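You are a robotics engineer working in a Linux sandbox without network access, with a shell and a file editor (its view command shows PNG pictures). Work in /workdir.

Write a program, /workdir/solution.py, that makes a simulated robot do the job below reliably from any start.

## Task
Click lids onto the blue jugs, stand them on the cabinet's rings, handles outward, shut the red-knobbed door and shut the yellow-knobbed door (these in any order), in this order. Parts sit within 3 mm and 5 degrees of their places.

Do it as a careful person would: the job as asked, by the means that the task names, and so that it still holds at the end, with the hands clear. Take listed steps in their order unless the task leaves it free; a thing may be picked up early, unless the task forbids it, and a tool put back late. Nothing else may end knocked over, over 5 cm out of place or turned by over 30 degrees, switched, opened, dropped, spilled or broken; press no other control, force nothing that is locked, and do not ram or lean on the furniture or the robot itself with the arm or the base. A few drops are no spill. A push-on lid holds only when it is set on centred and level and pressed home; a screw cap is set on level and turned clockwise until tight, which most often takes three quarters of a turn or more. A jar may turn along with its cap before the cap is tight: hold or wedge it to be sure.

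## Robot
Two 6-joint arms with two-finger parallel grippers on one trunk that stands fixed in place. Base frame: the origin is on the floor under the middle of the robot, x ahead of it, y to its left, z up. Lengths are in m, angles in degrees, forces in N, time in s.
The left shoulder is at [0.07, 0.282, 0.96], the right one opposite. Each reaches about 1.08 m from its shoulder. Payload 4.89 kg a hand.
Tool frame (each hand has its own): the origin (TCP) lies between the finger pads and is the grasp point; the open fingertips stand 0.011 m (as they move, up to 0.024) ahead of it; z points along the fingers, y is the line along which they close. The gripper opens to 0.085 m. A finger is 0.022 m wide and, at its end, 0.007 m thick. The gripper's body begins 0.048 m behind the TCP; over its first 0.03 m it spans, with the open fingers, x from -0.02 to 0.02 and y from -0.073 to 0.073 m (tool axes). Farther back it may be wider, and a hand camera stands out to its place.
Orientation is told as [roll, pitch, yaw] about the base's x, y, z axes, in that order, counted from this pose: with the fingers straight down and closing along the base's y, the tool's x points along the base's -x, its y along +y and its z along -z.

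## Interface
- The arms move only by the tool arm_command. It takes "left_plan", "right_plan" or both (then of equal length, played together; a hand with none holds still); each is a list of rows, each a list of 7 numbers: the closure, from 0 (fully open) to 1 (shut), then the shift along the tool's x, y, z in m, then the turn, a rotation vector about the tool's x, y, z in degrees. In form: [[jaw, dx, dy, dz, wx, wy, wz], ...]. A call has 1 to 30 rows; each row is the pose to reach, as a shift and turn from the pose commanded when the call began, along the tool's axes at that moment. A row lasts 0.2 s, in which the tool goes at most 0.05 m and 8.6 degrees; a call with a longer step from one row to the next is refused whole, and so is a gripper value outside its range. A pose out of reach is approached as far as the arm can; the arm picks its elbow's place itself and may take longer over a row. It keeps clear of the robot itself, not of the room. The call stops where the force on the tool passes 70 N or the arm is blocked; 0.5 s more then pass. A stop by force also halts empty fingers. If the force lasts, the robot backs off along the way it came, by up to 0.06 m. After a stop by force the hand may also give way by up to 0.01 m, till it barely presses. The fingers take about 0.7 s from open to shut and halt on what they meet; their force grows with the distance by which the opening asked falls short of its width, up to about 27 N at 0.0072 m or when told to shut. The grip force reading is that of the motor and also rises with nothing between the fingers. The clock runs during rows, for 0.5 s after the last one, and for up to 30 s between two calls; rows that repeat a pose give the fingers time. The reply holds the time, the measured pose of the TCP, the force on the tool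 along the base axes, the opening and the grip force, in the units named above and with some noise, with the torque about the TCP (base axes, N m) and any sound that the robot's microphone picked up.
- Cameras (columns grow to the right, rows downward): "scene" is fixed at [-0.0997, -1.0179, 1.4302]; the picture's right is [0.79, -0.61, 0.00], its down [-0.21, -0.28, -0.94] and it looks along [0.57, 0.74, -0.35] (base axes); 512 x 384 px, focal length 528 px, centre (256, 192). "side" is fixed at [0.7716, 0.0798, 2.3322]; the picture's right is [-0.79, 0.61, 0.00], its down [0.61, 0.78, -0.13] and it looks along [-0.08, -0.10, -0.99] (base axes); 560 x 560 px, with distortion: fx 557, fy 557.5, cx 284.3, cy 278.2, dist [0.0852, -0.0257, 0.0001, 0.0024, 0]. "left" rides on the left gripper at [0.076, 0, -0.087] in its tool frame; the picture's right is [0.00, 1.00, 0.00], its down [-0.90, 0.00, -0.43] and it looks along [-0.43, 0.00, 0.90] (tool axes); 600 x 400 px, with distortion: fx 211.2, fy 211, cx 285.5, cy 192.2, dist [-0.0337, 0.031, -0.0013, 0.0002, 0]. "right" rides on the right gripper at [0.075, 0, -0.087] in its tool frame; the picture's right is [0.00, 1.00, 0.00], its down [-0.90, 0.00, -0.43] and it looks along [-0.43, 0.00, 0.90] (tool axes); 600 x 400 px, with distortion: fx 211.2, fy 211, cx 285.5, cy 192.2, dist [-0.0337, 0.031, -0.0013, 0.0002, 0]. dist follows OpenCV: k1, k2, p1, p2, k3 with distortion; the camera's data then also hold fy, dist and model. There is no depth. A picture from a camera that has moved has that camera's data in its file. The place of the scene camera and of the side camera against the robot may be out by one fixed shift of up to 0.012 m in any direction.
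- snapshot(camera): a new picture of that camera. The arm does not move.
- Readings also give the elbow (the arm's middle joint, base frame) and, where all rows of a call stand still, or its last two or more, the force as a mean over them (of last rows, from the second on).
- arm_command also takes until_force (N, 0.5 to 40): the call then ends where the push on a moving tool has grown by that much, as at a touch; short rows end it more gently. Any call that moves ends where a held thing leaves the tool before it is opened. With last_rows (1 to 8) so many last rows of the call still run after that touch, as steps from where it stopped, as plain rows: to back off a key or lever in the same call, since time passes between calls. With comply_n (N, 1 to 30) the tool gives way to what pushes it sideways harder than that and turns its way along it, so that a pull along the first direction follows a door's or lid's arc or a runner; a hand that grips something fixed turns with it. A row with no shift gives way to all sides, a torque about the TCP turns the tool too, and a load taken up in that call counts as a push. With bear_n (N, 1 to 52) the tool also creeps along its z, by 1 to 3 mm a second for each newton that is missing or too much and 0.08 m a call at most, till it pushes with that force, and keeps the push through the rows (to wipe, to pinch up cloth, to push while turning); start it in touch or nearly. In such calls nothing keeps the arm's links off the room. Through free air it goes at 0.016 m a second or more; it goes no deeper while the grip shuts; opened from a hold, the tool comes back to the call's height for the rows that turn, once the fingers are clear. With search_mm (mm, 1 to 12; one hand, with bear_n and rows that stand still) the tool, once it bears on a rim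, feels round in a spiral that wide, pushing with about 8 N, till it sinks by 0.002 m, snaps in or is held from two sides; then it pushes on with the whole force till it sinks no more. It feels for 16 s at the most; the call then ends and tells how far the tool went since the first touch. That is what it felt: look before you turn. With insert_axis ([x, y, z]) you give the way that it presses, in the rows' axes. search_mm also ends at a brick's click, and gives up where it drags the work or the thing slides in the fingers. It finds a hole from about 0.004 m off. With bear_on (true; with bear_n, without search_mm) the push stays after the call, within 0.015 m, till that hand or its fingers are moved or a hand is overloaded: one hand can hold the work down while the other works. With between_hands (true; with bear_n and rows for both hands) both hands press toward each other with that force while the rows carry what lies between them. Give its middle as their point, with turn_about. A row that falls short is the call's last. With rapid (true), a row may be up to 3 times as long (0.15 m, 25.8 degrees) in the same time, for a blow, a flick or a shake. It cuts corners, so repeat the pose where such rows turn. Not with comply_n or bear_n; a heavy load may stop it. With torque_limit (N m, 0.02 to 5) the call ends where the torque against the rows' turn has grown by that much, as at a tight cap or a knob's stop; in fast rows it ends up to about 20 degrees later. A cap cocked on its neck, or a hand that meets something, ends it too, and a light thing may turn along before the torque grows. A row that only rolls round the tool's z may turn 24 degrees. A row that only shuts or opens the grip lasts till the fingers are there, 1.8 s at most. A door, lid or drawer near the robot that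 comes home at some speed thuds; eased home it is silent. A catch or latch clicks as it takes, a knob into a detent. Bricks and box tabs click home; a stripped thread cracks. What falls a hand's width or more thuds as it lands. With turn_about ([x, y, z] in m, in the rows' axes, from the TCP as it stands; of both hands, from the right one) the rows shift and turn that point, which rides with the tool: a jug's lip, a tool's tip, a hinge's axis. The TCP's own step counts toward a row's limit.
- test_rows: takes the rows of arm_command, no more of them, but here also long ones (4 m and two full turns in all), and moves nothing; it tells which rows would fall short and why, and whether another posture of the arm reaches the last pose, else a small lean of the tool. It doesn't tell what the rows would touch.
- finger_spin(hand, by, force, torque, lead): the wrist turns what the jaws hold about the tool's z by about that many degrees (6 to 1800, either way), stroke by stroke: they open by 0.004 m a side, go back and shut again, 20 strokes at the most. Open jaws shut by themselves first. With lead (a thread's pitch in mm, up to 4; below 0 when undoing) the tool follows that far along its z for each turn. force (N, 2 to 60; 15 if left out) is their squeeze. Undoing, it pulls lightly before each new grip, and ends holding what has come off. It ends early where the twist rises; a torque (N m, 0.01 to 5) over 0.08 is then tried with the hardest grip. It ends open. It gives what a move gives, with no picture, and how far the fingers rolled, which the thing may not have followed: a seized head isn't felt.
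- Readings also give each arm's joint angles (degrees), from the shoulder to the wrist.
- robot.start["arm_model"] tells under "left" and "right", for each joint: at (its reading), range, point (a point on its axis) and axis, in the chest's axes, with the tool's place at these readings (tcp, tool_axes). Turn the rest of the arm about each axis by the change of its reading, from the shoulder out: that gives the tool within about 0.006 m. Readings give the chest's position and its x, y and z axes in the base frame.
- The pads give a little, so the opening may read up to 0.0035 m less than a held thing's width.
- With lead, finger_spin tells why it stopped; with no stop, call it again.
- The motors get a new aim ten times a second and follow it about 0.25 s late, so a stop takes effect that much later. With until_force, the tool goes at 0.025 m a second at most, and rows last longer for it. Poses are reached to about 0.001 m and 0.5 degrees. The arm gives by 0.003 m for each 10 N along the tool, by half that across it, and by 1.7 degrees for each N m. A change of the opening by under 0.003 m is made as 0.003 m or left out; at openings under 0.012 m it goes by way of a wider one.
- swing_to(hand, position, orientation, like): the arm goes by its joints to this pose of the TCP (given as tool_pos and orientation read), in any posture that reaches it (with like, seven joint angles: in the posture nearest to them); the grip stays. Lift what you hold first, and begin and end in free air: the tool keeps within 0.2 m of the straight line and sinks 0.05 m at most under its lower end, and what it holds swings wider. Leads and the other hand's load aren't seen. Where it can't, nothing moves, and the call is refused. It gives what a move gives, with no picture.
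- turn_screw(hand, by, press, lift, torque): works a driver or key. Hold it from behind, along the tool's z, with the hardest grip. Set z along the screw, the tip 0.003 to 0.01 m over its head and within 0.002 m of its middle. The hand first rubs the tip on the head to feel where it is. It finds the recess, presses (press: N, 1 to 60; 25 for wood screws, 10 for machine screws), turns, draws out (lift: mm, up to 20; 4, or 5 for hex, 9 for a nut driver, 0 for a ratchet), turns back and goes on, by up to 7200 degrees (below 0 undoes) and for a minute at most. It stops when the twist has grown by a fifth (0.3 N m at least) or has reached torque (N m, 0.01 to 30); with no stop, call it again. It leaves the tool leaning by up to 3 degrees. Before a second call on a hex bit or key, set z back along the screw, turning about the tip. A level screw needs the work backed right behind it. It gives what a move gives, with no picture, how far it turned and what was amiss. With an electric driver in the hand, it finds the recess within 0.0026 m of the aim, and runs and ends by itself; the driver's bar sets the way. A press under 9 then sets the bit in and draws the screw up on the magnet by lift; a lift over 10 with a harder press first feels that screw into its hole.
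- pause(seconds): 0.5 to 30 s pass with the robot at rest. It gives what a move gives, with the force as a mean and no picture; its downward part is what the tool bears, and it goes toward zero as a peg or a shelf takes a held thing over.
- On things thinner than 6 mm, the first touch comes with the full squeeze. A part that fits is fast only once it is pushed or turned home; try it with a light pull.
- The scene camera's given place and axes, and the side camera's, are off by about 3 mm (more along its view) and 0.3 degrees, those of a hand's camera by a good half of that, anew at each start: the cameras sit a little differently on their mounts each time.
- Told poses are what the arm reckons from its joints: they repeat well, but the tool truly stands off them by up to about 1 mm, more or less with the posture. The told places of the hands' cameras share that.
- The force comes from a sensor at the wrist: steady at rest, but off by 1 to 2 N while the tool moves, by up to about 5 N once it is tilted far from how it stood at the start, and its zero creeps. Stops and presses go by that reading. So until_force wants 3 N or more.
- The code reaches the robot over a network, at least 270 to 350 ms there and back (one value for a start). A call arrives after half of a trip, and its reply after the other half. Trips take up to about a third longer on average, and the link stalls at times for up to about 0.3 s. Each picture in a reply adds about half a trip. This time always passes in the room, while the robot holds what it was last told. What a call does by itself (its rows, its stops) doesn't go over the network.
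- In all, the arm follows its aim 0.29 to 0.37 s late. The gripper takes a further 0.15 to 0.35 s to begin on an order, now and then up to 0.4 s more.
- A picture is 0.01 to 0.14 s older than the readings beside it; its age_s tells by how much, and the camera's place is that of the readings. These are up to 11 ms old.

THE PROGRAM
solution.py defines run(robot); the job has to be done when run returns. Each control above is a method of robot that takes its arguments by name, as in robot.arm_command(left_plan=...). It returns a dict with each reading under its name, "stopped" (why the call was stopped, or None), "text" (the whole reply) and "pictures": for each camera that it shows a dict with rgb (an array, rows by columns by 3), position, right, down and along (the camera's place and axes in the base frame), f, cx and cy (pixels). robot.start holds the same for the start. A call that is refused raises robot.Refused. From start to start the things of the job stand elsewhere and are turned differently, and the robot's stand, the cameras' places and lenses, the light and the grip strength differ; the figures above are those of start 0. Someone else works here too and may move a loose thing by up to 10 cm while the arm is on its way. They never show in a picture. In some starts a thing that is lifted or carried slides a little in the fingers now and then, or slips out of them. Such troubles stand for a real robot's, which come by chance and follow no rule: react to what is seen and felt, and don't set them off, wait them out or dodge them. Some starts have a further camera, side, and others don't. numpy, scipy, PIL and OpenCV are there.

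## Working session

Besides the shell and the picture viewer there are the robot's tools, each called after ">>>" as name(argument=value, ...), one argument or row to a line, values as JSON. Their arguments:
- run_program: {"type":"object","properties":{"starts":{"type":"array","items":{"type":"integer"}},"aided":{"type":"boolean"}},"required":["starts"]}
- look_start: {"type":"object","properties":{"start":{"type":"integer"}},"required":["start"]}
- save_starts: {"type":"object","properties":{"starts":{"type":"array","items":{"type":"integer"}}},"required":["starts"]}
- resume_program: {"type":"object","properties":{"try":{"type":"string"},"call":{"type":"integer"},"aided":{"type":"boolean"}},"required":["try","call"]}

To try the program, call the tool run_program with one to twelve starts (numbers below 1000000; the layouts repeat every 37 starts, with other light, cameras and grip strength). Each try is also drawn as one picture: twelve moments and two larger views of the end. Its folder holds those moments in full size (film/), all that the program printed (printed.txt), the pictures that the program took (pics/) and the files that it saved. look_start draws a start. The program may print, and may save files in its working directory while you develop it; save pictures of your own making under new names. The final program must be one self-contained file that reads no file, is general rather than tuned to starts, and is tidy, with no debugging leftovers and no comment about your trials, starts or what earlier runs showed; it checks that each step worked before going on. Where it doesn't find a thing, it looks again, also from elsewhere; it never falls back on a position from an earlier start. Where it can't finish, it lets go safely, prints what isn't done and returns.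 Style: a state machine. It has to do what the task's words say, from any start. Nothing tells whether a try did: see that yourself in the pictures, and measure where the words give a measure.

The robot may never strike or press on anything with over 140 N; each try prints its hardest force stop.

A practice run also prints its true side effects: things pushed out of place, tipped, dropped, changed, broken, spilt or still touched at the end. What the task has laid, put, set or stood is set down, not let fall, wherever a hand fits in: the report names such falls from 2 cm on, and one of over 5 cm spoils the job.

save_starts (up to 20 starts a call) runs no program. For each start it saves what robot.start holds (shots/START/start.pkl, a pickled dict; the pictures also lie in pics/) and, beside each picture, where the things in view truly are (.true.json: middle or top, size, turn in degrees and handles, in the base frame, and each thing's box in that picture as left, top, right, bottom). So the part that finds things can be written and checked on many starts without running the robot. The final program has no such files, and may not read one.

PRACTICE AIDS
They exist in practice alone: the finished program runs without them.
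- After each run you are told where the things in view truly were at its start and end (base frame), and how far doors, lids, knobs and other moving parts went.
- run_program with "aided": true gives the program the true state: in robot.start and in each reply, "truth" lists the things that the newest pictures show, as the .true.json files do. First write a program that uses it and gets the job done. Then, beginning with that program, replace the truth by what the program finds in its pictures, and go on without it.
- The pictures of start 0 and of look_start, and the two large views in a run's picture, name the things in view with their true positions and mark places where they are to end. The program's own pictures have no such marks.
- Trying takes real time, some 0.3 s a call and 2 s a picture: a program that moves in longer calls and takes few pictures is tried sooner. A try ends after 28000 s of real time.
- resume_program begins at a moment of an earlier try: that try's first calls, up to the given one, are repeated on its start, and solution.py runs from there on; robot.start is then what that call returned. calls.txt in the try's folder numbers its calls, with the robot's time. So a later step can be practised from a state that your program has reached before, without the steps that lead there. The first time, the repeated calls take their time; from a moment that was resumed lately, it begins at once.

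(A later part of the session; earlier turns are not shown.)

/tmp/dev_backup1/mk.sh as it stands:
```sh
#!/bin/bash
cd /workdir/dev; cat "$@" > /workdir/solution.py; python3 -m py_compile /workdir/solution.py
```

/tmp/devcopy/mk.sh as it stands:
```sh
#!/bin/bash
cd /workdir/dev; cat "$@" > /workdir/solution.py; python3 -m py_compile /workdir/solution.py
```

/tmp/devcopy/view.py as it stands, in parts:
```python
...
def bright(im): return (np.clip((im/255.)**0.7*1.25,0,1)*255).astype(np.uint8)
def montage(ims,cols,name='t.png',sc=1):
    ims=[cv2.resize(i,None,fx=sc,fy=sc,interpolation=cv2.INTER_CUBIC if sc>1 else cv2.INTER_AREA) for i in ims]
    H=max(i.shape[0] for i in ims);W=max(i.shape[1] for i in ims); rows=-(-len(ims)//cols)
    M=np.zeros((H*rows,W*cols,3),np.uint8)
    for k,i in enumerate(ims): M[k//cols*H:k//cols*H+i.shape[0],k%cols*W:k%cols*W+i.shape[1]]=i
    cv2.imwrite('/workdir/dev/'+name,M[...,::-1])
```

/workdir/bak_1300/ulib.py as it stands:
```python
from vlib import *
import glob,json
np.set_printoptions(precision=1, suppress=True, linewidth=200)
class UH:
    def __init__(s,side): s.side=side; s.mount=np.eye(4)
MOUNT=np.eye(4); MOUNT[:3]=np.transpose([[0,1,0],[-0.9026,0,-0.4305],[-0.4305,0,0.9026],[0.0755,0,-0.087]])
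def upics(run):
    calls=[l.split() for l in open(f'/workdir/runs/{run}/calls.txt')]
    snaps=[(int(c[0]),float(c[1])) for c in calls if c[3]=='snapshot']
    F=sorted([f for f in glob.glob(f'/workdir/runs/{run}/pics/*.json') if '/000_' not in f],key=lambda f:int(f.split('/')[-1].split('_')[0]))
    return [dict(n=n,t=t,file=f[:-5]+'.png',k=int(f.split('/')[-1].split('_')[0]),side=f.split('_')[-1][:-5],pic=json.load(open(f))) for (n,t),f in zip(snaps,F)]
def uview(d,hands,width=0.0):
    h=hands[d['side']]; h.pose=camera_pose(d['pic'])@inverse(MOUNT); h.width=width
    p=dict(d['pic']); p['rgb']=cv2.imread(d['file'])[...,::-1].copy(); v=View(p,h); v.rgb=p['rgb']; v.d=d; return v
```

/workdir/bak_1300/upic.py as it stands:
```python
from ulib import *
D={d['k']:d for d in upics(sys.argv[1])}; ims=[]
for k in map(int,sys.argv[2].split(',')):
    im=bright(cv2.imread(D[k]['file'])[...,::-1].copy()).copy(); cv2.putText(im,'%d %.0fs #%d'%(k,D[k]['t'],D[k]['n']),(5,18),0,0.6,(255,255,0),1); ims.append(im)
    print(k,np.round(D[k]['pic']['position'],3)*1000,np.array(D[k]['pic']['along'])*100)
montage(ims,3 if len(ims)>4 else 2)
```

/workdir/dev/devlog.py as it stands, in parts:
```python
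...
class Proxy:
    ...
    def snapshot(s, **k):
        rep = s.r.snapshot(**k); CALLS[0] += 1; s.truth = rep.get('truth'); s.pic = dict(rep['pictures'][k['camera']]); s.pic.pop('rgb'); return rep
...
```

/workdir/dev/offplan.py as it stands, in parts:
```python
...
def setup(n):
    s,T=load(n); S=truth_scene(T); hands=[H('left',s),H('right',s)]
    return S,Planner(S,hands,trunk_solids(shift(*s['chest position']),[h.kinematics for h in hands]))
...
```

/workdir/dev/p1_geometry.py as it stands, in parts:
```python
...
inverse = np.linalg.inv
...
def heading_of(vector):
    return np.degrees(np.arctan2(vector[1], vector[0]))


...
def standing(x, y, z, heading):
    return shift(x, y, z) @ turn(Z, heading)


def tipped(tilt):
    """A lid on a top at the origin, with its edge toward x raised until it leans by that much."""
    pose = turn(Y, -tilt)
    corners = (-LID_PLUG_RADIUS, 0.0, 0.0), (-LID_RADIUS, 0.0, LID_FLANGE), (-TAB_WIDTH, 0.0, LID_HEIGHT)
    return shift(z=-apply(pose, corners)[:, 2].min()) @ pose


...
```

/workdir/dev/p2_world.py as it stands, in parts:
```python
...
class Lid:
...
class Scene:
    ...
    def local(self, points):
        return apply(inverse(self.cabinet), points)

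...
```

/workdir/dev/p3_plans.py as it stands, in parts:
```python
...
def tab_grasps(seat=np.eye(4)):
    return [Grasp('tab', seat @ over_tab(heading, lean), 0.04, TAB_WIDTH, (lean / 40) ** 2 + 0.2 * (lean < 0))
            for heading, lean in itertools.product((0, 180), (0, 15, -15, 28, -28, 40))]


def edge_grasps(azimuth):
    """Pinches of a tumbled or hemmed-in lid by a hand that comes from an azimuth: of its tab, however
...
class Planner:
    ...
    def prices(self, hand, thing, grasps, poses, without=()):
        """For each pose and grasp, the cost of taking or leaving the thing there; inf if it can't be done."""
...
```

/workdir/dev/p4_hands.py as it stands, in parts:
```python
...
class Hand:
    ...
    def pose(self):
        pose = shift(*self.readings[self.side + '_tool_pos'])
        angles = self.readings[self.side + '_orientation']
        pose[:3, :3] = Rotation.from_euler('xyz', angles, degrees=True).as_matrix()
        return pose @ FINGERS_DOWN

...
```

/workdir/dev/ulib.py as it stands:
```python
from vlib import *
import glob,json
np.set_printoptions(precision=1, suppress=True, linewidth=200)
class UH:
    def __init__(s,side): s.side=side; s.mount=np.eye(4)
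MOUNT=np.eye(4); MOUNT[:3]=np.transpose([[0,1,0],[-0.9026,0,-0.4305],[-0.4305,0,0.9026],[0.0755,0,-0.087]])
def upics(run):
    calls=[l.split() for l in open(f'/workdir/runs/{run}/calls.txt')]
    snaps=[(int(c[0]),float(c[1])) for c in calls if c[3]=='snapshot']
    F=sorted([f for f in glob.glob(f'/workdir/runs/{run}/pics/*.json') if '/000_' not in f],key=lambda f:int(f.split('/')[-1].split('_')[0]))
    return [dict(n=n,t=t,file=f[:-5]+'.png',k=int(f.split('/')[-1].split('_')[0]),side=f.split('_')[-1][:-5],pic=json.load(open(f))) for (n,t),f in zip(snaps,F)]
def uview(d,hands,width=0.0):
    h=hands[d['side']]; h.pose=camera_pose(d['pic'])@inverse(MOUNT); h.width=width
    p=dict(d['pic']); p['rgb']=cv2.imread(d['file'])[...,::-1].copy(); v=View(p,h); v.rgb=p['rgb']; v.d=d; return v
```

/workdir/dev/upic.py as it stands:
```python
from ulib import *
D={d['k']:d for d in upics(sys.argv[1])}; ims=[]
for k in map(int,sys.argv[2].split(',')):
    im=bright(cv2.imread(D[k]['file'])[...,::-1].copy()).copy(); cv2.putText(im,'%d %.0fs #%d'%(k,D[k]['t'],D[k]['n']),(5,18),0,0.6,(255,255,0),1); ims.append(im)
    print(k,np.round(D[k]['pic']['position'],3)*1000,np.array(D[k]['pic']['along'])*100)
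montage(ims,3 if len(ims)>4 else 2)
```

```bash
cd /workdir/dev; cat p4_hands.py; cat p1_geometry.py | sed -n 1,80p
```

```text
# -------------------------------------------------------------------------------- driving the arms


class Trouble(Exception):
    """A step did not work out."""


class Shortfall(Trouble):
    """An arm came only part of the way to a pose."""


class Hand:
    """One arm with its gripper and camera: sends poses as rows and keeps the newest readings."""

    ROWS = 30

    def __init__(self, robot, side, readings, chest):
        self.robot, self.side, self.readings = robot, side, readings
        self.kinematics = Kinematics(robot.start['arm_model'][side], chest)
        self.outward = np.sign(self.kinematics.base[1])
        self.park = hand_pose(self.kinematics.base + [0.36, 0.14 * self.outward, 0.24], 15.0 * self.outward)
        self.eye = apply(inverse(self.pose), robot.start['pictures'][side]['position'])
        self.mount = np.eye(4)  # how the camera stands off its told pose
        self.aim = self.pose
        self.opening = FULL_OPENING
        self.heard = ''
        self.load = None
        self.held = None  # the load's pose in the tool's frame

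    @property
    def pose(self):
        pose = shift(*self.readings[self.side + '_tool_pos'])
        angles = self.readings[self.side + '_orientation']
        pose[:3, :3] = Rotation.from_euler('xyz', angles, degrees=True).as_matrix()
        return pose @ FINGERS_DOWN

    @property
    def parked(self):
        return gap(self.pose, self.park)[0] < 0.01

    @property
    def width(self):
        return self.readings[self.side + '_gripper_width']

    @property
    def force(self):
        return np.array(self.readings[self.side + '_ft_force'])

    def holding(self, pose):
        """The tool's pose that brings the load to a pose."""
        return pose @ inverse(self.held)

    def look(self):
        return View(self.robot.snapshot(camera=self.side)['pictures'][self.side], self)

    def send(self, poses, **options):
        """Plays the poses as the rows of one call; returns why it stopped early, if it did."""
        steps = inverse(self.aim) @ np.array(poses)
        turns = Rotation.from_matrix(steps[:, :3, :3]).as_rotvec(degrees=True)
        closure = np.full(len(steps), np.clip(1.0 - self.opening / FULL_OPENING, 0.0, 1.0))
        plan = {self.side + '_plan': np.c_[closure, steps[:, :3, 3], turns].tolist()}
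        try:
            reply = self.robot.arm_command(**plan, **options)
        except self.robot.Refused as refusal:
            raise Trouble(f'the {self.side} arm refused a move: {refusal}') from refusal
        self.readings.update(reply)
        self.heard = ' '.join(line for line in reply['text'].splitlines() if line.startswith('heard'))
        self.aim = self.pose if reply['stopped'] or 'out of reach' in reply['text'] else poses[-1]
        if self.load is not None:
            self.load.pose = self.pose @ self.held
            if 'left the tool' in (reply['stopped'] or ''):
                raise Trouble(f'the {self.load.name} has slipped out of the fingers')
        return reply['stopped']

    def go(self, goal, speed=0.2, tolerance=0.002):
        """Moves straight through free air, easing in and out."""
        for _ in range(3):
            distance, angle = gap(self.aim, goal)
            rows = max(7.5 * distance / speed, angle / 5.3 * max(1.0, 0.12 / speed), 2.0)
            calls = int(np.ceil(rows / (self.ROWS - 1)))
            parts = np.linspace(0.0, 1.0, int(np.ceil(rows / calls)) + 1)[1:]
            for end in along(self.aim, goal, np.arange(1, calls + 1) / calls):
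                stopped = self.send([*along(self.aim, end, parts ** 2 * (3.0 - 2.0 * parts)), end])
                if stopped:
                    raise Trouble(f'the {self.side} arm was stopped: {stopped}')
            distance, angle = gap(self.pose, goal)
            if distance < tolerance and angle < 1.0:
                return
            self.aim = self.pose
        if distance > 0.005 or angle > 3.0:
            raise Shortfall(f'the {self.side} arm fell short of a pose')

    def follow(self, way):
        """Goes through the way points; False if there are none."""
        for pose in way or ():
            self.go(pose, 0.22 if self.load is None else 0.15)
        return bool(way)

    def feel(self, goal, force, step=0.005):
        """Moves straight and slowly until it meets that much force; returns the way that is left."""
        line = between(self.aim, goal, step, 1.0)
        for first in range(0, len(line), self.ROWS):
            if self.send(line[first:first + self.ROWS], until_force=force):
                break
        return gap(self.pose, goal)[0]

    def grip(self, opening):
        if opening != self.opening:
            self.opening = opening
            self.send([self.aim])

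    def press_down(self, sound, limit):
        """Pushes down in small steps up to a force; True if the sound was heard."""
        start = self.aim
        self.send([start] * 2)
        slack = self.force[2]
        for depth in np.arange(0.003, 0.03, 0.003):
            stopped = self.send([shift(z=-depth) @ start] * 3)
            if stopped or sound in self.heard or self.force[2] - slack > limit:
                break
        heard = sound in self.heard
        self.go(shift(z=min(self.pose[2, 3] - start[2, 3], 0.0)) @ start, 0.06)
        return heard
"""Clicks lids onto the blue jugs, stands them on the cabinet's rings with the handles outward
and shuts both doors.

A state machine (Job) drives the work. Things are found by fitting their known shapes to the
pictures of the hand cameras; every move is planned against a model of the scene.
Poses are 4 x 4 matrices in the base frame; lengths are in m, angles in degrees.
"""
import contextlib
import functools
import itertools
from collections import Counter
from dataclasses import dataclass, field, replace

import cv2
import numpy as np
from scipy import ndimage, special
from scipy.spatial.distance import cdist
from scipy.spatial.transform import Rotation

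# ---------------------------------------------------------------------------- shapes of the things

# Jug frame: origin in the middle of the foot, z up the axis, x toward the handle.
JUG_HEIGHT = 0.147
JUG_FOOT_RADIUS = 0.0355
JUG_RIM_RADIUS = 0.0454
# The ways it lies: its middle's height, its axis' rise and its handle's turn from straight down.
LYING_WAYS = {'left': (0.0405, 3.8, 66.0), 'right': (0.0405, 3.8, -66.0),
              'on handle': (0.083, 10.0, 0.0), 'propped': (0.077, 45.0, 0.0)}
HANDLE_WIDTH = 0.023
HANDLE_THICKNESS = 0.009
# Along the handle: the distance from the axis, the height, the thickness and the width.
HANDLE = np.array([[0.0460, 0.1386, 0.0092, 0.0239], [0.0720, 0.1353, 0.0100, 0.0226],
                   [0.0788, 0.1280, 0.0094, 0.0224], [0.0810, 0.1200, 0.0090, 0.0222],
                   [0.0815, 0.1000, 0.0086, 0.0205], [0.0813, 0.0818, 0.0082, 0.0189],
                   [0.0784, 0.0603, 0.0068, 0.0162], [0.0764, 0.0463, 0.0061, 0.0134]])

# Lid frame: origin in the middle of the plug's end, z up, x along the tab.
LID_RADIUS = 0.0446
LID_PLUG_RADIUS = 0.0425
LID_FLANGE = 0.025
LID_HEIGHT = 0.046
LID_SEAT = 0.128
TAB_LENGTH = 0.032
TAB_WIDTH = 0.012

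# Cabinet frame: origin on the board midway between the hinges, x to the right, y into the cabinet.
CABINET_HALF_WIDTH = 0.1835
CABINET_DEPTH = 0.157
CABINET_HEIGHT = 0.255
CABINET_WALL = 0.0115
CABINET_FLOOR = 0.0095
RING_RADIUS = 0.041
RING_LINE = 0.004
RING_SPOTS = np.array([[-0.1125, 0.095], [0.0, 0.095], [0.1125, 0.095]])
JUG_COUNT = len(RING_SPOTS)
DOOR_WIDTH = 0.183
DOOR_THICKNESS = 0.013
DOOR_OPEN, DOOR_STOP = 112.0, 120.0
DOOR_SIDE = {'red': -1, 'yellow': 1}
KNOB = (0.1676, 0.0276, 0.150)
KNOB_RADIUS = 0.012
BOARD_X, BOARD_Y, BOARD_THICKNESS = 0.43, (-0.186, 0.174), 0.012
TABLE_EDGE = -0.21

X, Y, Z = np.eye(3)

# ---------------------------------------------------------------------------------------- poses


def shift(x=0.0, y=0.0, z=0.0):
    pose = np.eye(4)
    pose[:3, 3] = x, y, z
    return pose


def turn(axis, degrees):
    pose = np.eye(4)
    pose[:3, :3] = cv2.Rodrigues(np.multiply(axis, np.radians(degrees)))[0]
    return pose
```

```bash
cd /workdir/dev; sed -n 240,256p ../runs/042_start360/calls.txt; python3 - <<'E'
from ulib import *
D=upics('042_start360')
for d in D:
    if 230<=d['n']<=275: print(d['k'],d['t'],d['n'],d['file'].split('/')[-1],np.round(d['pic']['position'],3)*1000)
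E
```

```text
240 576.6 s snapshot
241 578.4 s arm_command
242 581.8 s arm_command
243 582.1 s snapshot
244 584.8 s arm_command
245 586.7 s arm_command
246 587.0 s snapshot
247 589.3 s arm_command
248 591.0 s arm_command
249 594.2 s arm_command
250 599.6 s arm_command
251 601.1 s arm_command
252 602.9 s arm_command
253 608.7 s arm_command
254 610.3 s arm_command
255 610.6 s snapshot
256 614.0 s arm_command
269 552.3 230 269_left.png [ 608.  -36. 1051.]
276 570.8 237 276_right.png [ 557.  -10. 1056.]
280 576.6 240 280_right.png [ 434. -136.  850.]
283 582.1 243 283_right.png [473. -98. 825.]
286 587.0 246 286_right.png [472. -98. 855.]
296 610.6 255 296_left.png [ 468. -147. 1161.]
299 615.8 258 299_left.png [ 425.  122. 1161.]
301 619.0 260 301_left.png [ 248.  158. 1160.]
303 622.3 262 303_left.png [ 270.  390. 1198.]
307 631.3 266 307_right.png [ 580. -260. 1161.]
309 635.0 268 309_right.png [ 849. -302. 1161.]
311 638.3 270 311_right.png [ 824. -540. 1102.]
314 641.3 272 314_right.png [ 912. -460. 1102.]
```

View /workdir/runs/042_start360/film.png

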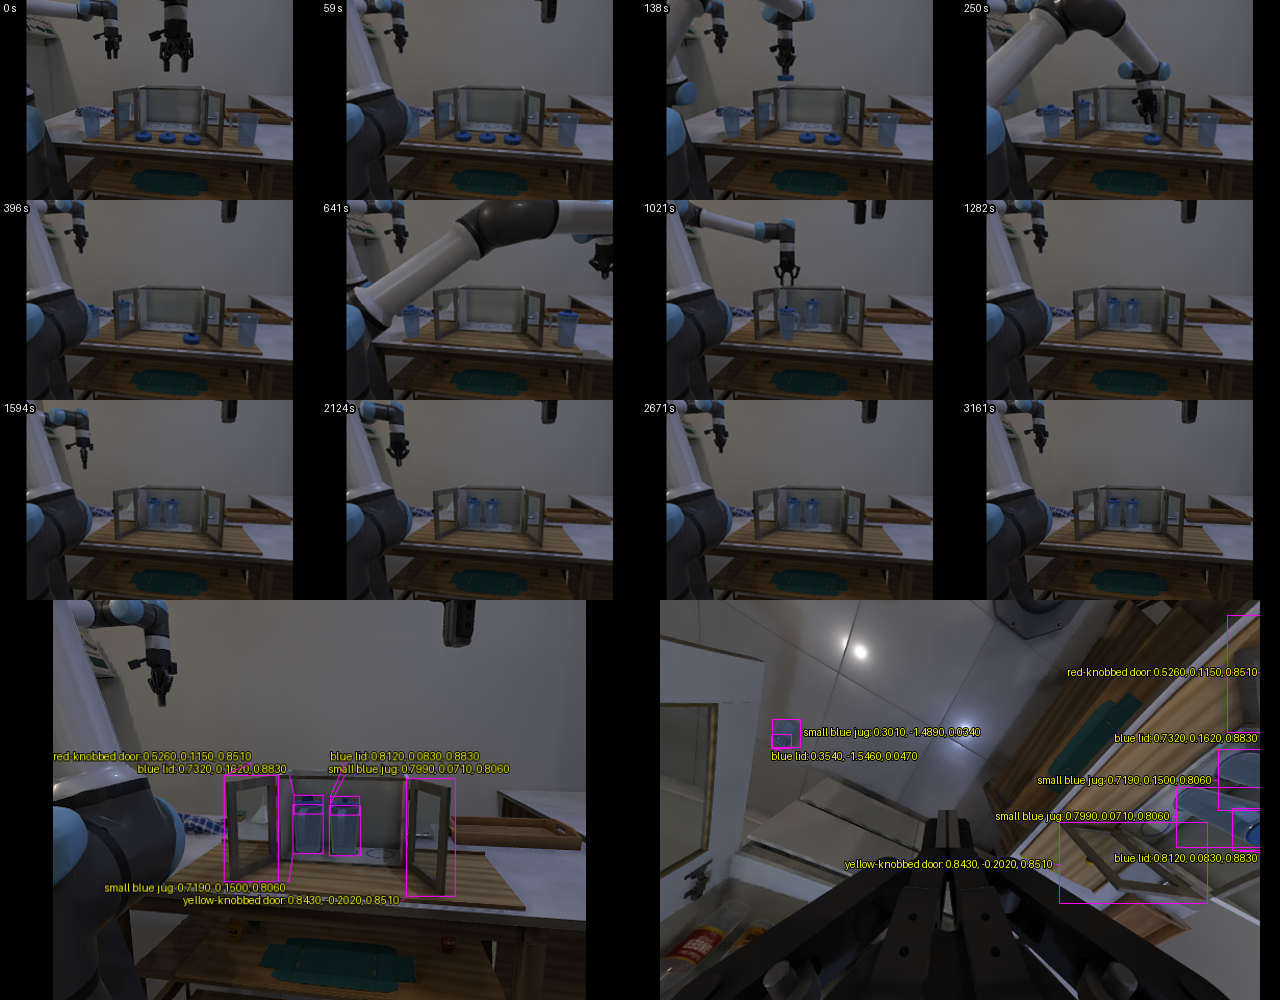

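```bash
cd /workdir/runs; grep -l "jug has slipped" */printed.txt | tr '\n' ' '; echo; for f in $(grep -l "jug has slipped" */printed.txt); do echo "== $f"; grep -n "slipped\|Not done" $f | head -8; done; echo; grep -c "lid has slipped" */printed.txt | grep -v ":0" | tr '\n' ' '
```

```text
026_start309/printed.txt 035_start323/printed.txt 038_start331/printed.txt 042_start360/printed.txt 
== 026_start309/printed.txt
1:carry: the jug has slipped out of the fingers
2:carry: the jug has slipped out of the fingers
13:Not done: 1 of 3 jugs not on a ring.
14:Not done: the red-knobbed door is not shut.
15:Not done: the yellow-knobbed door is not shut.
== 035_start323/printed.txt
1:take: the jug has slipped out of the fingers
9:Not done: 1 of 3 jugs not on a ring.
10:Not done: the red-knobbed door is not shut.
11:Not done: the yellow-knobbed door is not shut.
== 038_start331/printed.txt
1:carry: the lid has slipped out of the fingers
2:take: the jug has slipped out of the fingers
== 042_start360/printed.txt
1:carry: the lid has slipped out of the fingers
2:carry: the lid has slipped out of the fingers
3:carry: the jug has slipped out of the fingers
11:Not done: 1 of 3 jugs without a lid.
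12:Not done: 1 of 3 jugs not on a ring.
13:Not done: the red-knobbed door is not shut.
14:Not done: the yellow-knobbed door is not shut.

019_start129/printed.txt:1 019_start132/printed.txt:1 025_start230/printed.txt:1 026_start300/printed.txt:1 026_start307/printed.txt:1 029_start313/printed.txt:1 034_start401/printed.txt:2 035_start322/printed.txt:1 035_start327/printed.txt:1 038_start331/printed.txt:1 039_start341/printed.txt:1 042_start345/printed.txt:2 042_start355/printed.txt:2 042_start359/printed.txt:1 042_start360/printed.txt:2 
```

```bash
cd /workdir/dev; cat ../runs/042_start355/printed.txt; python3 upic.py 042_start355 212,217,240
```

```text
take: the lid has slipped out of the fingers
carry: the lid has slipped out of the fingers
choose: no move is left that would help
choose: no move is left that would help
choose: no move is left that would help
Not done: 1 of 3 jugs without a lid.
Not done: 3 of 3 jugs not on a ring.
Not done: the red-knobbed door is not shut.
Not done: the yellow-knobbed door is not shut.
212 [ 883. -515. 1024.] [ 90.4  24.6 -34.9]
217 [ 894. -306. 1090.] [ 33.   57.5 -74.9]
240 [ 882. -515. 1024.] [ 90.5  24.3 -34.8]
```

View /workdir/dev/t.png

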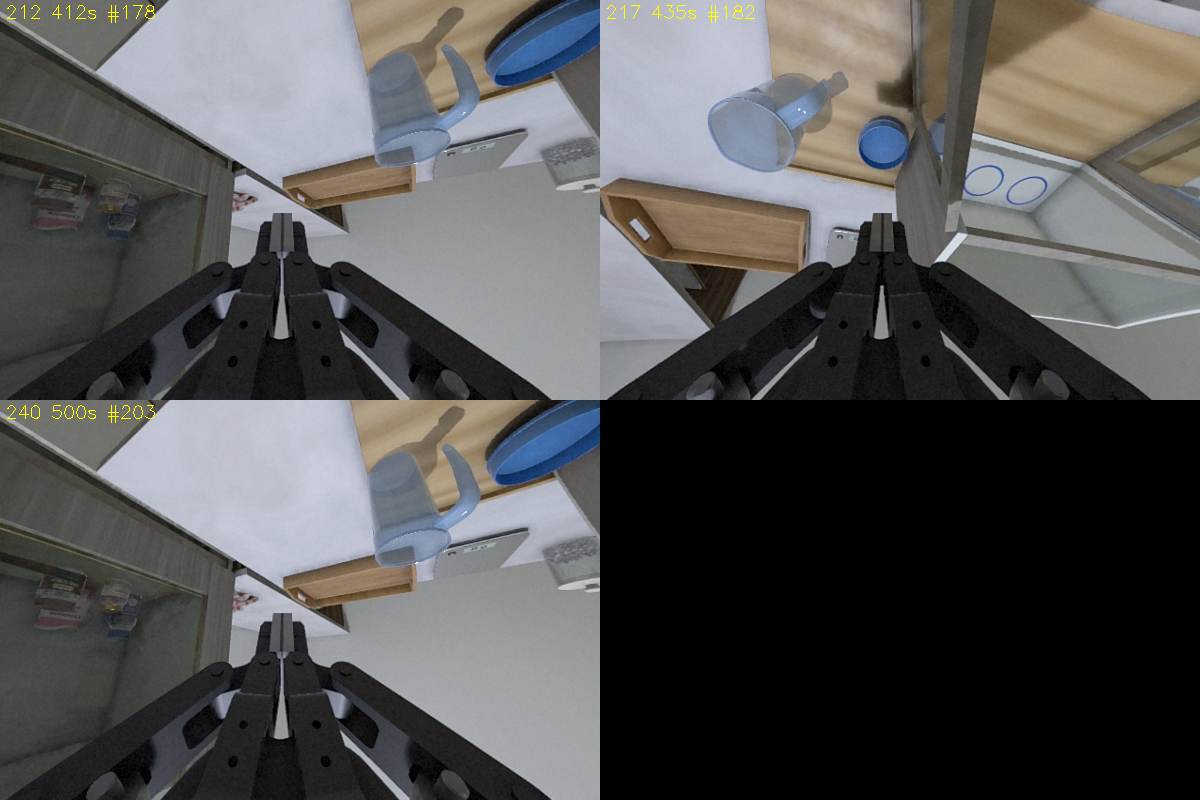

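```bash
cd /workdir/dev; cat > exp12.py <<'E'
def run(robot):
    for k in range(5):
        robot.snapshot(camera='scene')
    robot.snapshot(camera='right')
    print(robot.start['text'])
E
cp exp12.py ../solution.py; cat lib.py truth.py
```

```text
import glob
exec(''.join(open(f).read() for f in sorted(glob.glob('/workdir/dev/p[0-9]_*.py')))+open('/workdir/dev/truth.py').read())
from common import *
def truth_jug(t):
    c=np.array(t['centre']); hp=np.array(t['handles'][0])
    if t['tilt']<30:
        h=t['yaw']-90; a=c-0.0178*turn(Z,h)[:3,0]
        return standing(a[0],a[1],round(c[2]-0.0735,4)-0.0005,h)
    best=None
    for side in LYING_WAYS:
        for h in t['yaw']-90+np.arange(-20,20,0.5):
            P=lying(0,0,0.71,h,side); cc=apply(P,[0.0178,0,0.0735]); hh=apply(P,[0.0805,0,0.093])
            e=np.linalg.norm(((hh-cc)-(hp-c)))+0.001*max(0,abs(wrap(h-(t['yaw']-90)))-15)
            if best is None or e<best[0]: best=(e,shift(*(c-cc)[:2])@P,side,h,cc[2],hh[2])
    return best[1]
def truth_scene(T):
    D={t['name']:t for t in T}
    r=np.array(D['red-knobbed door']['pivot']);y=np.array(D['yellow-knobbed door']['pivot'])
    S=Scene(standing(*((r+y)/2),round(heading_of(y-r))))
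    S.doors={'red':D['red-knobbed door']['now'],'yellow':D['yellow-knobbed door']['now']}
    S.jugs=[Jug(truth_jug(t)) for t in T if t['name']=='small blue jug']
    S.lids=[Lid(standing(*t['centre'][:2],t['centre'][2]-0.023,t['yaw']+90)) for t in T if t['name']=='blue lid']
    return S
```

>>> resume_program(
  try="042_start360",
  call=247,
)

```text
start 360: the program ran to its end; ended at 592 s after 6 calls; force stops 0; side effects: none; picture: runs/043_start360/film.png
truly, at the start (base frame, m): small blue jug middle [0.595, 0.285, 0.796], turned 106.0 degrees; small blue jug middle [0.374, 0.233, 0.796], turned 166.0 degrees; small blue jug middle [0.944, -0.303, 0.796], turned -169.0 degrees; blue lid middle [0.574, 0.023, 0.745], turned -75.0 degrees; blue lid middle [0.663, -0.066, 0.745], turned -35.0 degrees; blue lid middle [0.751, -0.154, 0.745], turned 5.0 degrees; red-knobbed door middle [0.526, 0.115, 0.851], turned to 112.0 degrees (shut 0.0, open 120.0); yellow-knobbed door middle [0.843, -0.202, 0.851], turned to 112.0 degrees (shut 0.0, open 120.0)
truly, at the end (base frame, m): small blue jug middle [0.301, -1.489, 0.034], turned 22.0 degrees; small blue jug middle [0.373, 0.232, 0.796], turned 166.0 degrees; small blue jug middle [0.943, -0.302, 0.796], turned -169.0 degrees; blue lid middle [0.369, 0.215, 0.873], turned -70.0 degrees; blue lid middle [0.354, -1.546, 0.047], turned -151.0 degrees; blue lid middle [0.946, -0.319, 0.873], turned 30.0 degrees; red-knobbed door middle [0.526, 0.115, 0.851], turned to 112.0 degrees (shut 0.0, open 120.0); yellow-knobbed door middle [0.843, -0.202, 0.851], turned to 112.0 degrees (shut 0.0, open 120.0); pine board middle [0.739, 0.011, 0.722], turned -45.0 degrees; jug cabinet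 middle [0.8, 0.072, 0.849], turned -45.0 degrees; teal gift box front wall middle [0.648, -0.08, 0.453], turned to 0.0 degrees (shut 90.0, open 0.0); teal gift box middle [0.709, -0.02, 0.453], turned -45.0 degrees
truly, parts that move: red-knobbed door turns from 0 (shut) to 120 (open) degrees: 112 at the start, 112 to 112 on the way, 112 at the end; yellow-knobbed door turns from 0 (shut) to 120 (open) degrees: 112 at the start, 112 to 112 on the way, 112 at the end; left glass door turns from 0 (shut) to 95 (open) degrees: 0 at the start, 0 to 0 on the way, 0 at the end; teal gift box left front ear turns from 90 (shut) to 0 (open) degrees: 0 at the start, 0 to 0 on the way, 0 at the end; teal gift box left outer wall turns from 90 (shut) to 0 (open) degrees: 0 at the start, 0 to 0 on the way, 0 at the end; teal gift box left wall top turns from 90 (shut) to 0 (open) degrees: 0 at the start, 0 to 0 on the way, 0 at the end; teal gift box left inner wall turns from 90 (shut) to 0 (open) degrees: 0 at the start, 0 to 0 on the way, 0 at the end; teal gift box front wall turns from 90 (shut) to 0 (open) degrees: 0 at the start, 0 to 0 on the way, 0 at the end
time: 589.3
left_tool_pos: [0.4199, 0.5592, 1.2002]
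left_orientation: [0.3, -0.3, 15.2]
left_ft_force: [0.4, 0.2, -0.2]
left_ft_torque: [-0.04, 0.07, 0.01]
left_gripper_width: 0.0396
left_grip_force: 0.1
left_joint angles: [-41.4, -17.0, 0.0, 96.0, 79.4, 90.1, -26.2]
left_elbow: [-0.0288, 0.333, 1.366]
right_tool_pos: [0.641, -0.0859, 0.8838]
right_orientation: [-0.4, -64.8, 45.5]
right_ft_force: [0.4, 0.2, 0.0]
right_ft_torque: [0.02, 0.08, -0.11]
right_gripper_width: 0.0
right_grip_force: 32.0
right_joint angles: [6.0, 41.6, 0.0, 122.3, 222.7, 55.2, -19.3]
right_elbow: [0.3401, -0.3839, 1.278]
right joints allow a turn about the tool's z of: [190.0, -150.0]
chest position: [0.0, 0.0001, 0.9601]
chest axes: [[1.0, 0.0, 0.0], [0.0, 1.0, 0.0], [0.0, 0.0, 1.0]]
stopped in row 7 (right hand): the held thing left the tool; the commanded pose is now the measured one
```

```bash
cd /workdir/dev; ./mk.sh p[1-7]_*.py; grep -n "def tipped" -A12 p1_geometry.py; cat > q60.py <<'E'
from offplan import *
S,P=setup(355%37)
print(heading_of(S.cabinet[:3,0]),S.cabinet[:3,3],S.doors)
for j in S.jugs: print(S.local(j.pose[:3,3]),heading_of((inverse(S.cabinet)@j.pose)[:3,0]))
for j in S.lids: print(S.local(j.pose[:3,3]))
for h in P.hands: print(S.local(h.kinematics.base),h.kinematics.upper,h.kinematics.fore,h.kinematics.link,h.kinematics.tool)
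E
python3 q60.py
```

```text
165:def tipped(tilt):
166-    """A lid on a top at the origin, with its edge toward x raised until it leans by that much."""
167-    pose = turn(Y, -tilt)
168-    corners = (-LID_PLUG_RADIUS, 0.0, 0.0), (-LID_RADIUS, 0.0, LID_FLANGE), (-TAB_WIDTH, 0.0, LID_HEIGHT)
169-    return shift(z=-apply(pose, corners)[:, 2].min()) @ pose
170-
171-
172-def lying(x, y, z, heading, way):
173-    """A jug on its side on a top at height z, its middle over x, y and its mouth toward the heading."""
174-    height, rise, roll = LYING_WAYS[way]
175-    return standing(x, y, z + height, heading) @ turn(Y, 90.0 - rise) @ standing(0.0, 0.0, -JUG_HEIGHT / 2, roll)
-45.0 [ 0.779  -0.0195  0.722 ] {'red': 112.0, 'yellow': 112.0}
[-3.90804408e-01  4.47007184e-02  1.11022302e-16] 49.99999999999999
[-4.07535572e-01 -1.26839771e-01  1.11022302e-16] 178.0
[3.96332153e-01 2.75877533e-02 1.11022302e-16] -139.0
[-0.12409724 -0.11490485  0.        ]
[ 0.00035355 -0.11490485  0.        ]
[ 0.12480435 -0.11490485  0.        ]
[-0.81918321 -0.19777777  0.2378    ] 0.4249771979355387 0.3919962882417826 0.09993311982641474 0.24206355
[-0.22521351 -0.79174746  0.2378    ] 0.42499068910569027 0.3919958910552882 0.10000049500012687 0.24205081
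```

```bash
cd /workdir/dev; ls ../runs/043_start360/pics | head -30; python3 - <<'E'
from vlib import *
import glob
F=sorted(f for f in glob.glob('/workdir/runs/043_start360/pics/*.png') if '/000_' not in f)
ims=[cv2.resize(bright(cv2.imread(f)[...,::-1].copy()).copy(),(512,384)) for f in F[-6:]]
montage(ims,3)
E
```

```text
289_scene.json
289_scene.png
290_scene.json
290_scene.png
291_scene.json
291_scene.png
292_scene.json
292_scene.png
293_scene.json
293_scene.png
294_right.json
294_right.png
```

View /workdir/dev/t.png

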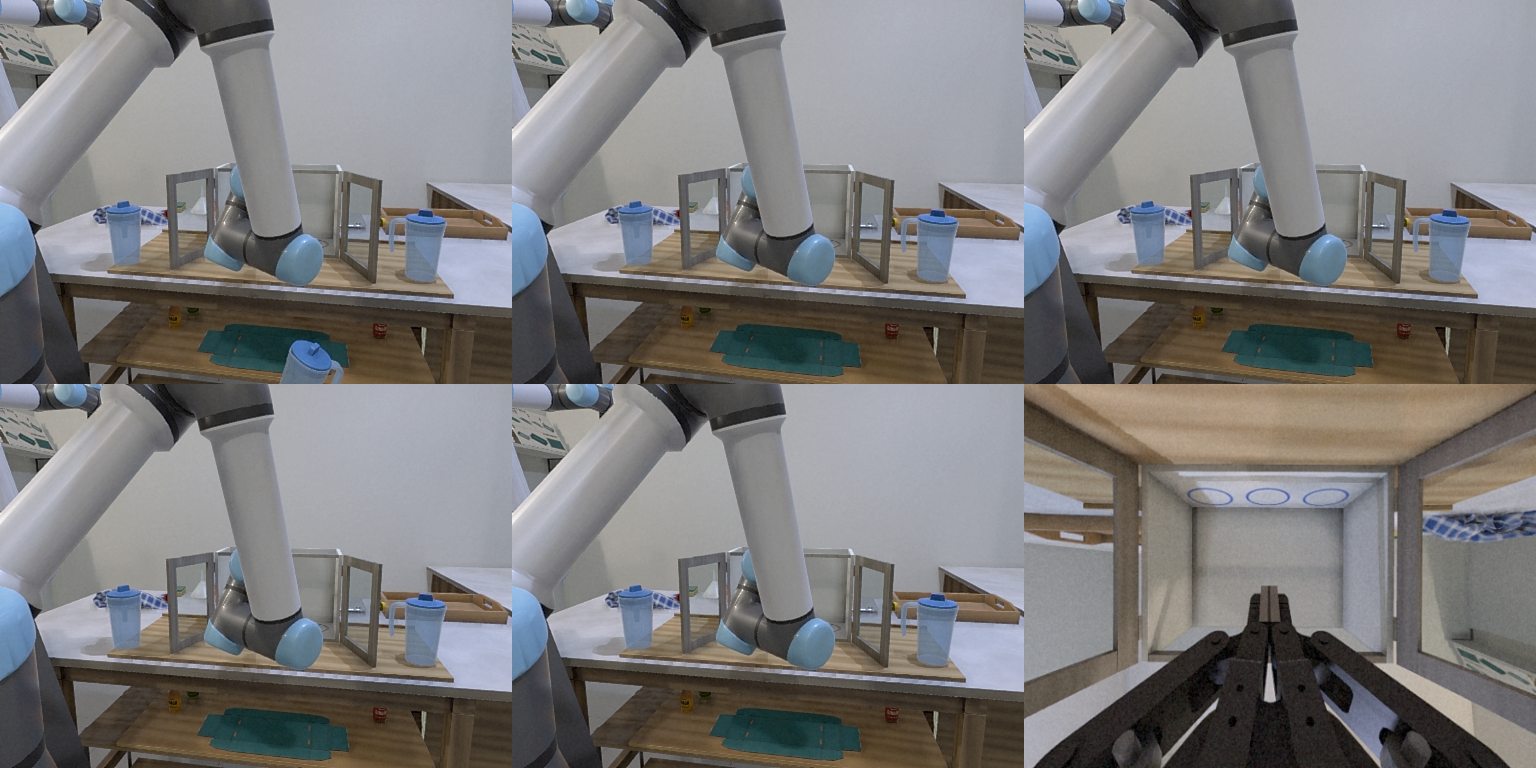

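```bash
cd /workdir/dev; cat > q60.py <<'E'
from offplan import *
S,P=setup(355%37)
def put(u,v,tilt):
    lid=Lid(S.cabinet@standing(u,v,0.0,0.0)@tipped(tilt),upright=tilt==0); S.lids=[lid]; return lid
for j in S.jugs[:2]: j.tab=0.0; j.clicked=True
jug=S.jugs[2]
for tilt,az in ((0,0),(180,0),(160,0),(160,90),(160,180),(160,270)):
  lid=put(0.235,0.058,0); lid.upright=tilt==0; lid.pose=S.cabinet@standing(0.235,0.058,0.0,az)@tipped(tilt)
  for away in (0,1):
    S.jugs=S.jugs[:2]+([] if away else [jug])
    out=[]
    for door in (118,112,85,45,0):
        S.doors['yellow']=door
        G=[g for a in range(0,360,15) for g in edge_grasps(a)]+(tab_grasps() if tilt==0 else [])
        pr=P.prices(P.hands[1],lid,G,lid.pose)[0]
        out.append((door,dict(Counter(g.kind for g,p in zip(G,pr) if p<np.inf))))
    print(tilt,az,'away',away,out,flush=True)
E
time python3 q60.py; sed -n 95,175p p1_geometry.py
```

```text
0 0 away 0 [(118, {}), (112, {}), (85, {}), (45, {}), (0, {'stub': 2})]
0 0 away 1 [(118, {}), (112, {}), (85, {'stub': 2}), (45, {'stub': 4}), (0, {'stub': 8})]
180 0 away 0 [(118, {}), (112, {}), (85, {}), (45, {}), (0, {})]
180 0 away 1 [(118, {}), (112, {}), (85, {}), (45, {'wall': 6}), (0, {'wall': 10})]
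160 0 away 0 [(118, {}), (112, {}), (85, {}), (45, {'wall': 1}), (0, {'wall': 3})]
160 0 away 1 [(118, {}), (112, {}), (85, {'wall': 5}), (45, {'wall': 8}), (0, {'wall': 10})]
160 90 away 0 [(118, {}), (112, {}), (85, {'edge': 1}), (45, {'edge': 4}), (0, {'edge': 4})]
160 90 away 1 [(118, {}), (112, {}), (85, {'edge': 1, 'wall': 2}), (45, {'edge': 4, 'wall': 4}), (0, {'edge': 4, 'wall': 4})]
160 180 away 0 [(118, {}), (112, {}), (85, {}), (45, {}), (0, {'wall': 1})]
160 180 away 1 [(118, {}), (112, {}), (85, {'wall': 1}), (45, {'wall': 5}), (0, {'wall': 8})]
160 270 away 0 [(118, {}), (112, {}), (85, {}), (45, {'wall': 1}), (0, {'wall': 1})]
160 270 away 1 [(118, {}), (112, {}), (85, {'wall': 1}), (45, {'wall': 10}), (0, {'wall': 10})]
    return shift(*point) @ turn(Z, heading) @ turn(Y, -lean) @ FINGERS_DOWN @ turn(Z, roll)


def apply(pose, points):
    return np.asarray(points, float) @ np.swapaxes(pose[..., :3, :3], -1, -2) + (
        pose[..., None, :3, 3] if pose.ndim > 2 else pose[:3, 3])


def unit(vectors):
    return vectors / np.maximum(np.linalg.norm(vectors, axis=-1, keepdims=True), 1e-12)


def wrap(degrees):
    return (degrees + 180.0) % 360.0 - 180.0


def heading_of(vector):
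    return np.degrees(np.arctan2(vector[1], vector[0]))


def tilt_of(pose):
    return np.degrees(np.arccos(np.clip(pose[2, 2], -1.0, 1.0)))


def gap(a, b):
    """The distance and the angle between two poses."""
    cosine = (np.sum(a[..., :3, :3] * b[..., :3, :3], axis=(-1, -2)) - 1.0) / 2.0
    return (np.linalg.norm(a[..., :3, 3] - b[..., :3, 3], axis=-1),
            np.degrees(np.arccos(np.clip(cosine, -1.0, 1.0))))


def along(a, b, parts):
    """The poses at these parts of the straight way from a to b."""
    parts = np.asarray(parts)[:, None]
    swing = Rotation.from_matrix(a[:3, :3].T @ b[:3, :3]).as_rotvec()
    poses = np.tile(np.eye(4), (len(parts), 1, 1))
    poses[:, :3, :3] = a[:3, :3] @ Rotation.from_rotvec(parts * swing).as_matrix()
    poses[:, :3, 3] = a[:3, 3] + parts * (b[:3, 3] - a[:3, 3])
    return poses


def between(a, b, step, step_angle):
    """Evenly spaced poses on the straight way from a to b, without a and with b."""
    distance, angle = gap(a, b)
    count = int(max(1, np.ceil(distance / step), np.ceil(angle / step_angle)))
    return along(a, b, np.arange(1, count + 1) / count)


def circle(radius, height, count=48):
    angle = np.arange(count) * 2.0 * np.pi / count
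    return np.stack([radius * np.cos(angle), radius * np.sin(angle), np.full(count, height)], 1)


def beads(a, b, radius, count):
    """A row of spheres (x, y, z, radius) from a to b."""
    return np.c_[np.linspace(a, b, count), np.full(count, radius)]


def moved(pose, spheres):
    return np.c_[apply(pose, spheres[:, :3]), spheres[:, 3]]


def jug_radius(height):
    return np.interp(height, [0.0, 0.12, JUG_HEIGHT], [JUG_FOOT_RADIUS, 0.043, JUG_RIM_RADIUS])


def standing(x, y, z, heading):
    return shift(x, y, z) @ turn(Z, heading)


def tipped(tilt):
    """A lid on a top at the origin, with its edge toward x raised until it leans by that much."""
    pose = turn(Y, -tilt)
    corners = (-LID_PLUG_RADIUS, 0.0, 0.0), (-LID_RADIUS, 0.0, LID_FLANGE), (-TAB_WIDTH, 0.0, LID_HEIGHT)
    return shift(z=-apply(pose, corners)[:, 2].min()) @ pose


def lying(x, y, z, heading, way):
    """A jug on its side on a top at height z, its middle over x, y and its mouth toward the heading."""
    height, rise, roll = LYING_WAYS[way]
    return standing(x, y, z + height, heading) @ turn(Y, 90.0 - rise) @ standing(0.0, 0.0, -JUG_HEIGHT / 2, roll)
real	0m3.202s
user	0m3.342s
sys	0m0.044s
```

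```bash
cd /workdir/dev; sed -n 1,391p p6_things.py | grep -n "def \|^class "; grep -n "def lid_" -A40 p6_things.py | sed -n 1,140p
```

```text
6:def lathe(*profile):
10:def mouth(radius, height):
17:def jug_parts():
38:def shape_of(thing):
44:def fit_resting(views, thing, screens, reaches=WIDE, spread=0.008):
59:def fit_again(views, thing, screens):
65:def fit_tumbled(views, thing, screens, reaches=WIDE, shape=None):
73:def fit_held(view, thing, screens):
79:    def attempt(reaches, slide, swing, sunk=0.0, swung=0.0):
91:def handle_turn(views, jug, scene, screens):
107:def blue_spots(views, scene, window, height, templates, count):
119:    def offset(point):
136:def guesses(views, scene):
150:        def places(height, templates):
162:def shows_lid(views, pose, screens):
170:def find_tab(views, pose, screens):
192:def door_angle(views, scene, colour):
208:def nearest_views(views, thing, screens):
213:def merit_of(found):
217:def fit_jug(views, pose, scene, fitter):
230:def lid_of(found, views, screens, upright):
236:def resting_things(views, scene):
248:def out_of_true(thing, scene):
252:def tumbled_jugs(views, scene):
265:def deep_blue_spots(views, scene):
279:def tumbled_lids(views, scene):
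298:def unmoved_things(views, scene, remembered):
311:def likeliest(merits, kind, least, scene):
321:def inherit(things, remembered):
323:    def unlikeness(old):
336:def take_stock(views, scene, jugs, lids):
359:def cabinet_as_seen(views, scene):
366:def foot_offset(view, ring):
230:def lid_of(found, views, screens, upright):
231-    """The lid that a fit stands for, with its tab as seen, and its merit."""
232-    degrees, merit = find_tab(views, found.pose, screens)
233-    return Lid(found.pose @ turn(Z, degrees), upright), merit_of(found) + merit
234-
235-
236-def resting_things(views, scene):
237-    """The jugs and lids that may stand or lie on a top, each with its merit."""
238-    screens = scene.screens()
239-    for thing in guesses(views, scene):
240-        near = nearest_views(views, thing, screens)
241-        found = fit_resting(near, thing, screens)
242-        if isinstance(thing, Jug) and merit_of(found) > 0.2:
243-            yield fit_jug(near, found.pose, scene, fit_resting)
244-        elif merit_of(found) > LIKELY and shows_lid(near, found.pose, screens):
245-            yield lid_of(found, near, screens, True)
246-
247-
248-def out_of_true(thing, scene):
249-    return tilt_of(thing.pose) > 6.0 or not scene.rests(thing)
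250-
251-
252-def tumbled_jugs(views, scene):
253-    """Further jugs that may lean on something, each with its merit."""
254-    screens = scene.screens()
255-    for thing in guesses(views, scene):
256-        if isinstance(thing, Jug) and scene.off_things(thing.middle) > 0.0:
257-            near = nearest_views(views, thing, screens)
258-            found = fit_tumbled(near, thing, screens, LOOSE, BODY)
259-            if merit_of(found) > 0.25:
260-                jug, merit = fit_jug(near, found.pose, scene, fit_tumbled)
261-                if out_of_true(jug, scene):
262-                    yield jug, merit - 0.05
263-
264-
265-def deep_blue_spots(views, scene):
266-    """The places, away from the known things, that nearly all views show in the deep blue of a lid."""
267-    grid = np.mgrid[-0.8:0.8:0.015, TABLE_EDGE:0.27:0.015, 0.01:CABINET_HEIGHT + 0.06:0.015]
268-    points, screens = apply(scene.cabinet, np.moveaxis(grid, 0, -1)), scene.screens()
269-    seen = np.array([view.sees(points, screens) for view in views])
270-    blue = seen & [view.sample(view.blue, view.project(points)) > DEEP_BLUE for view in views]
```

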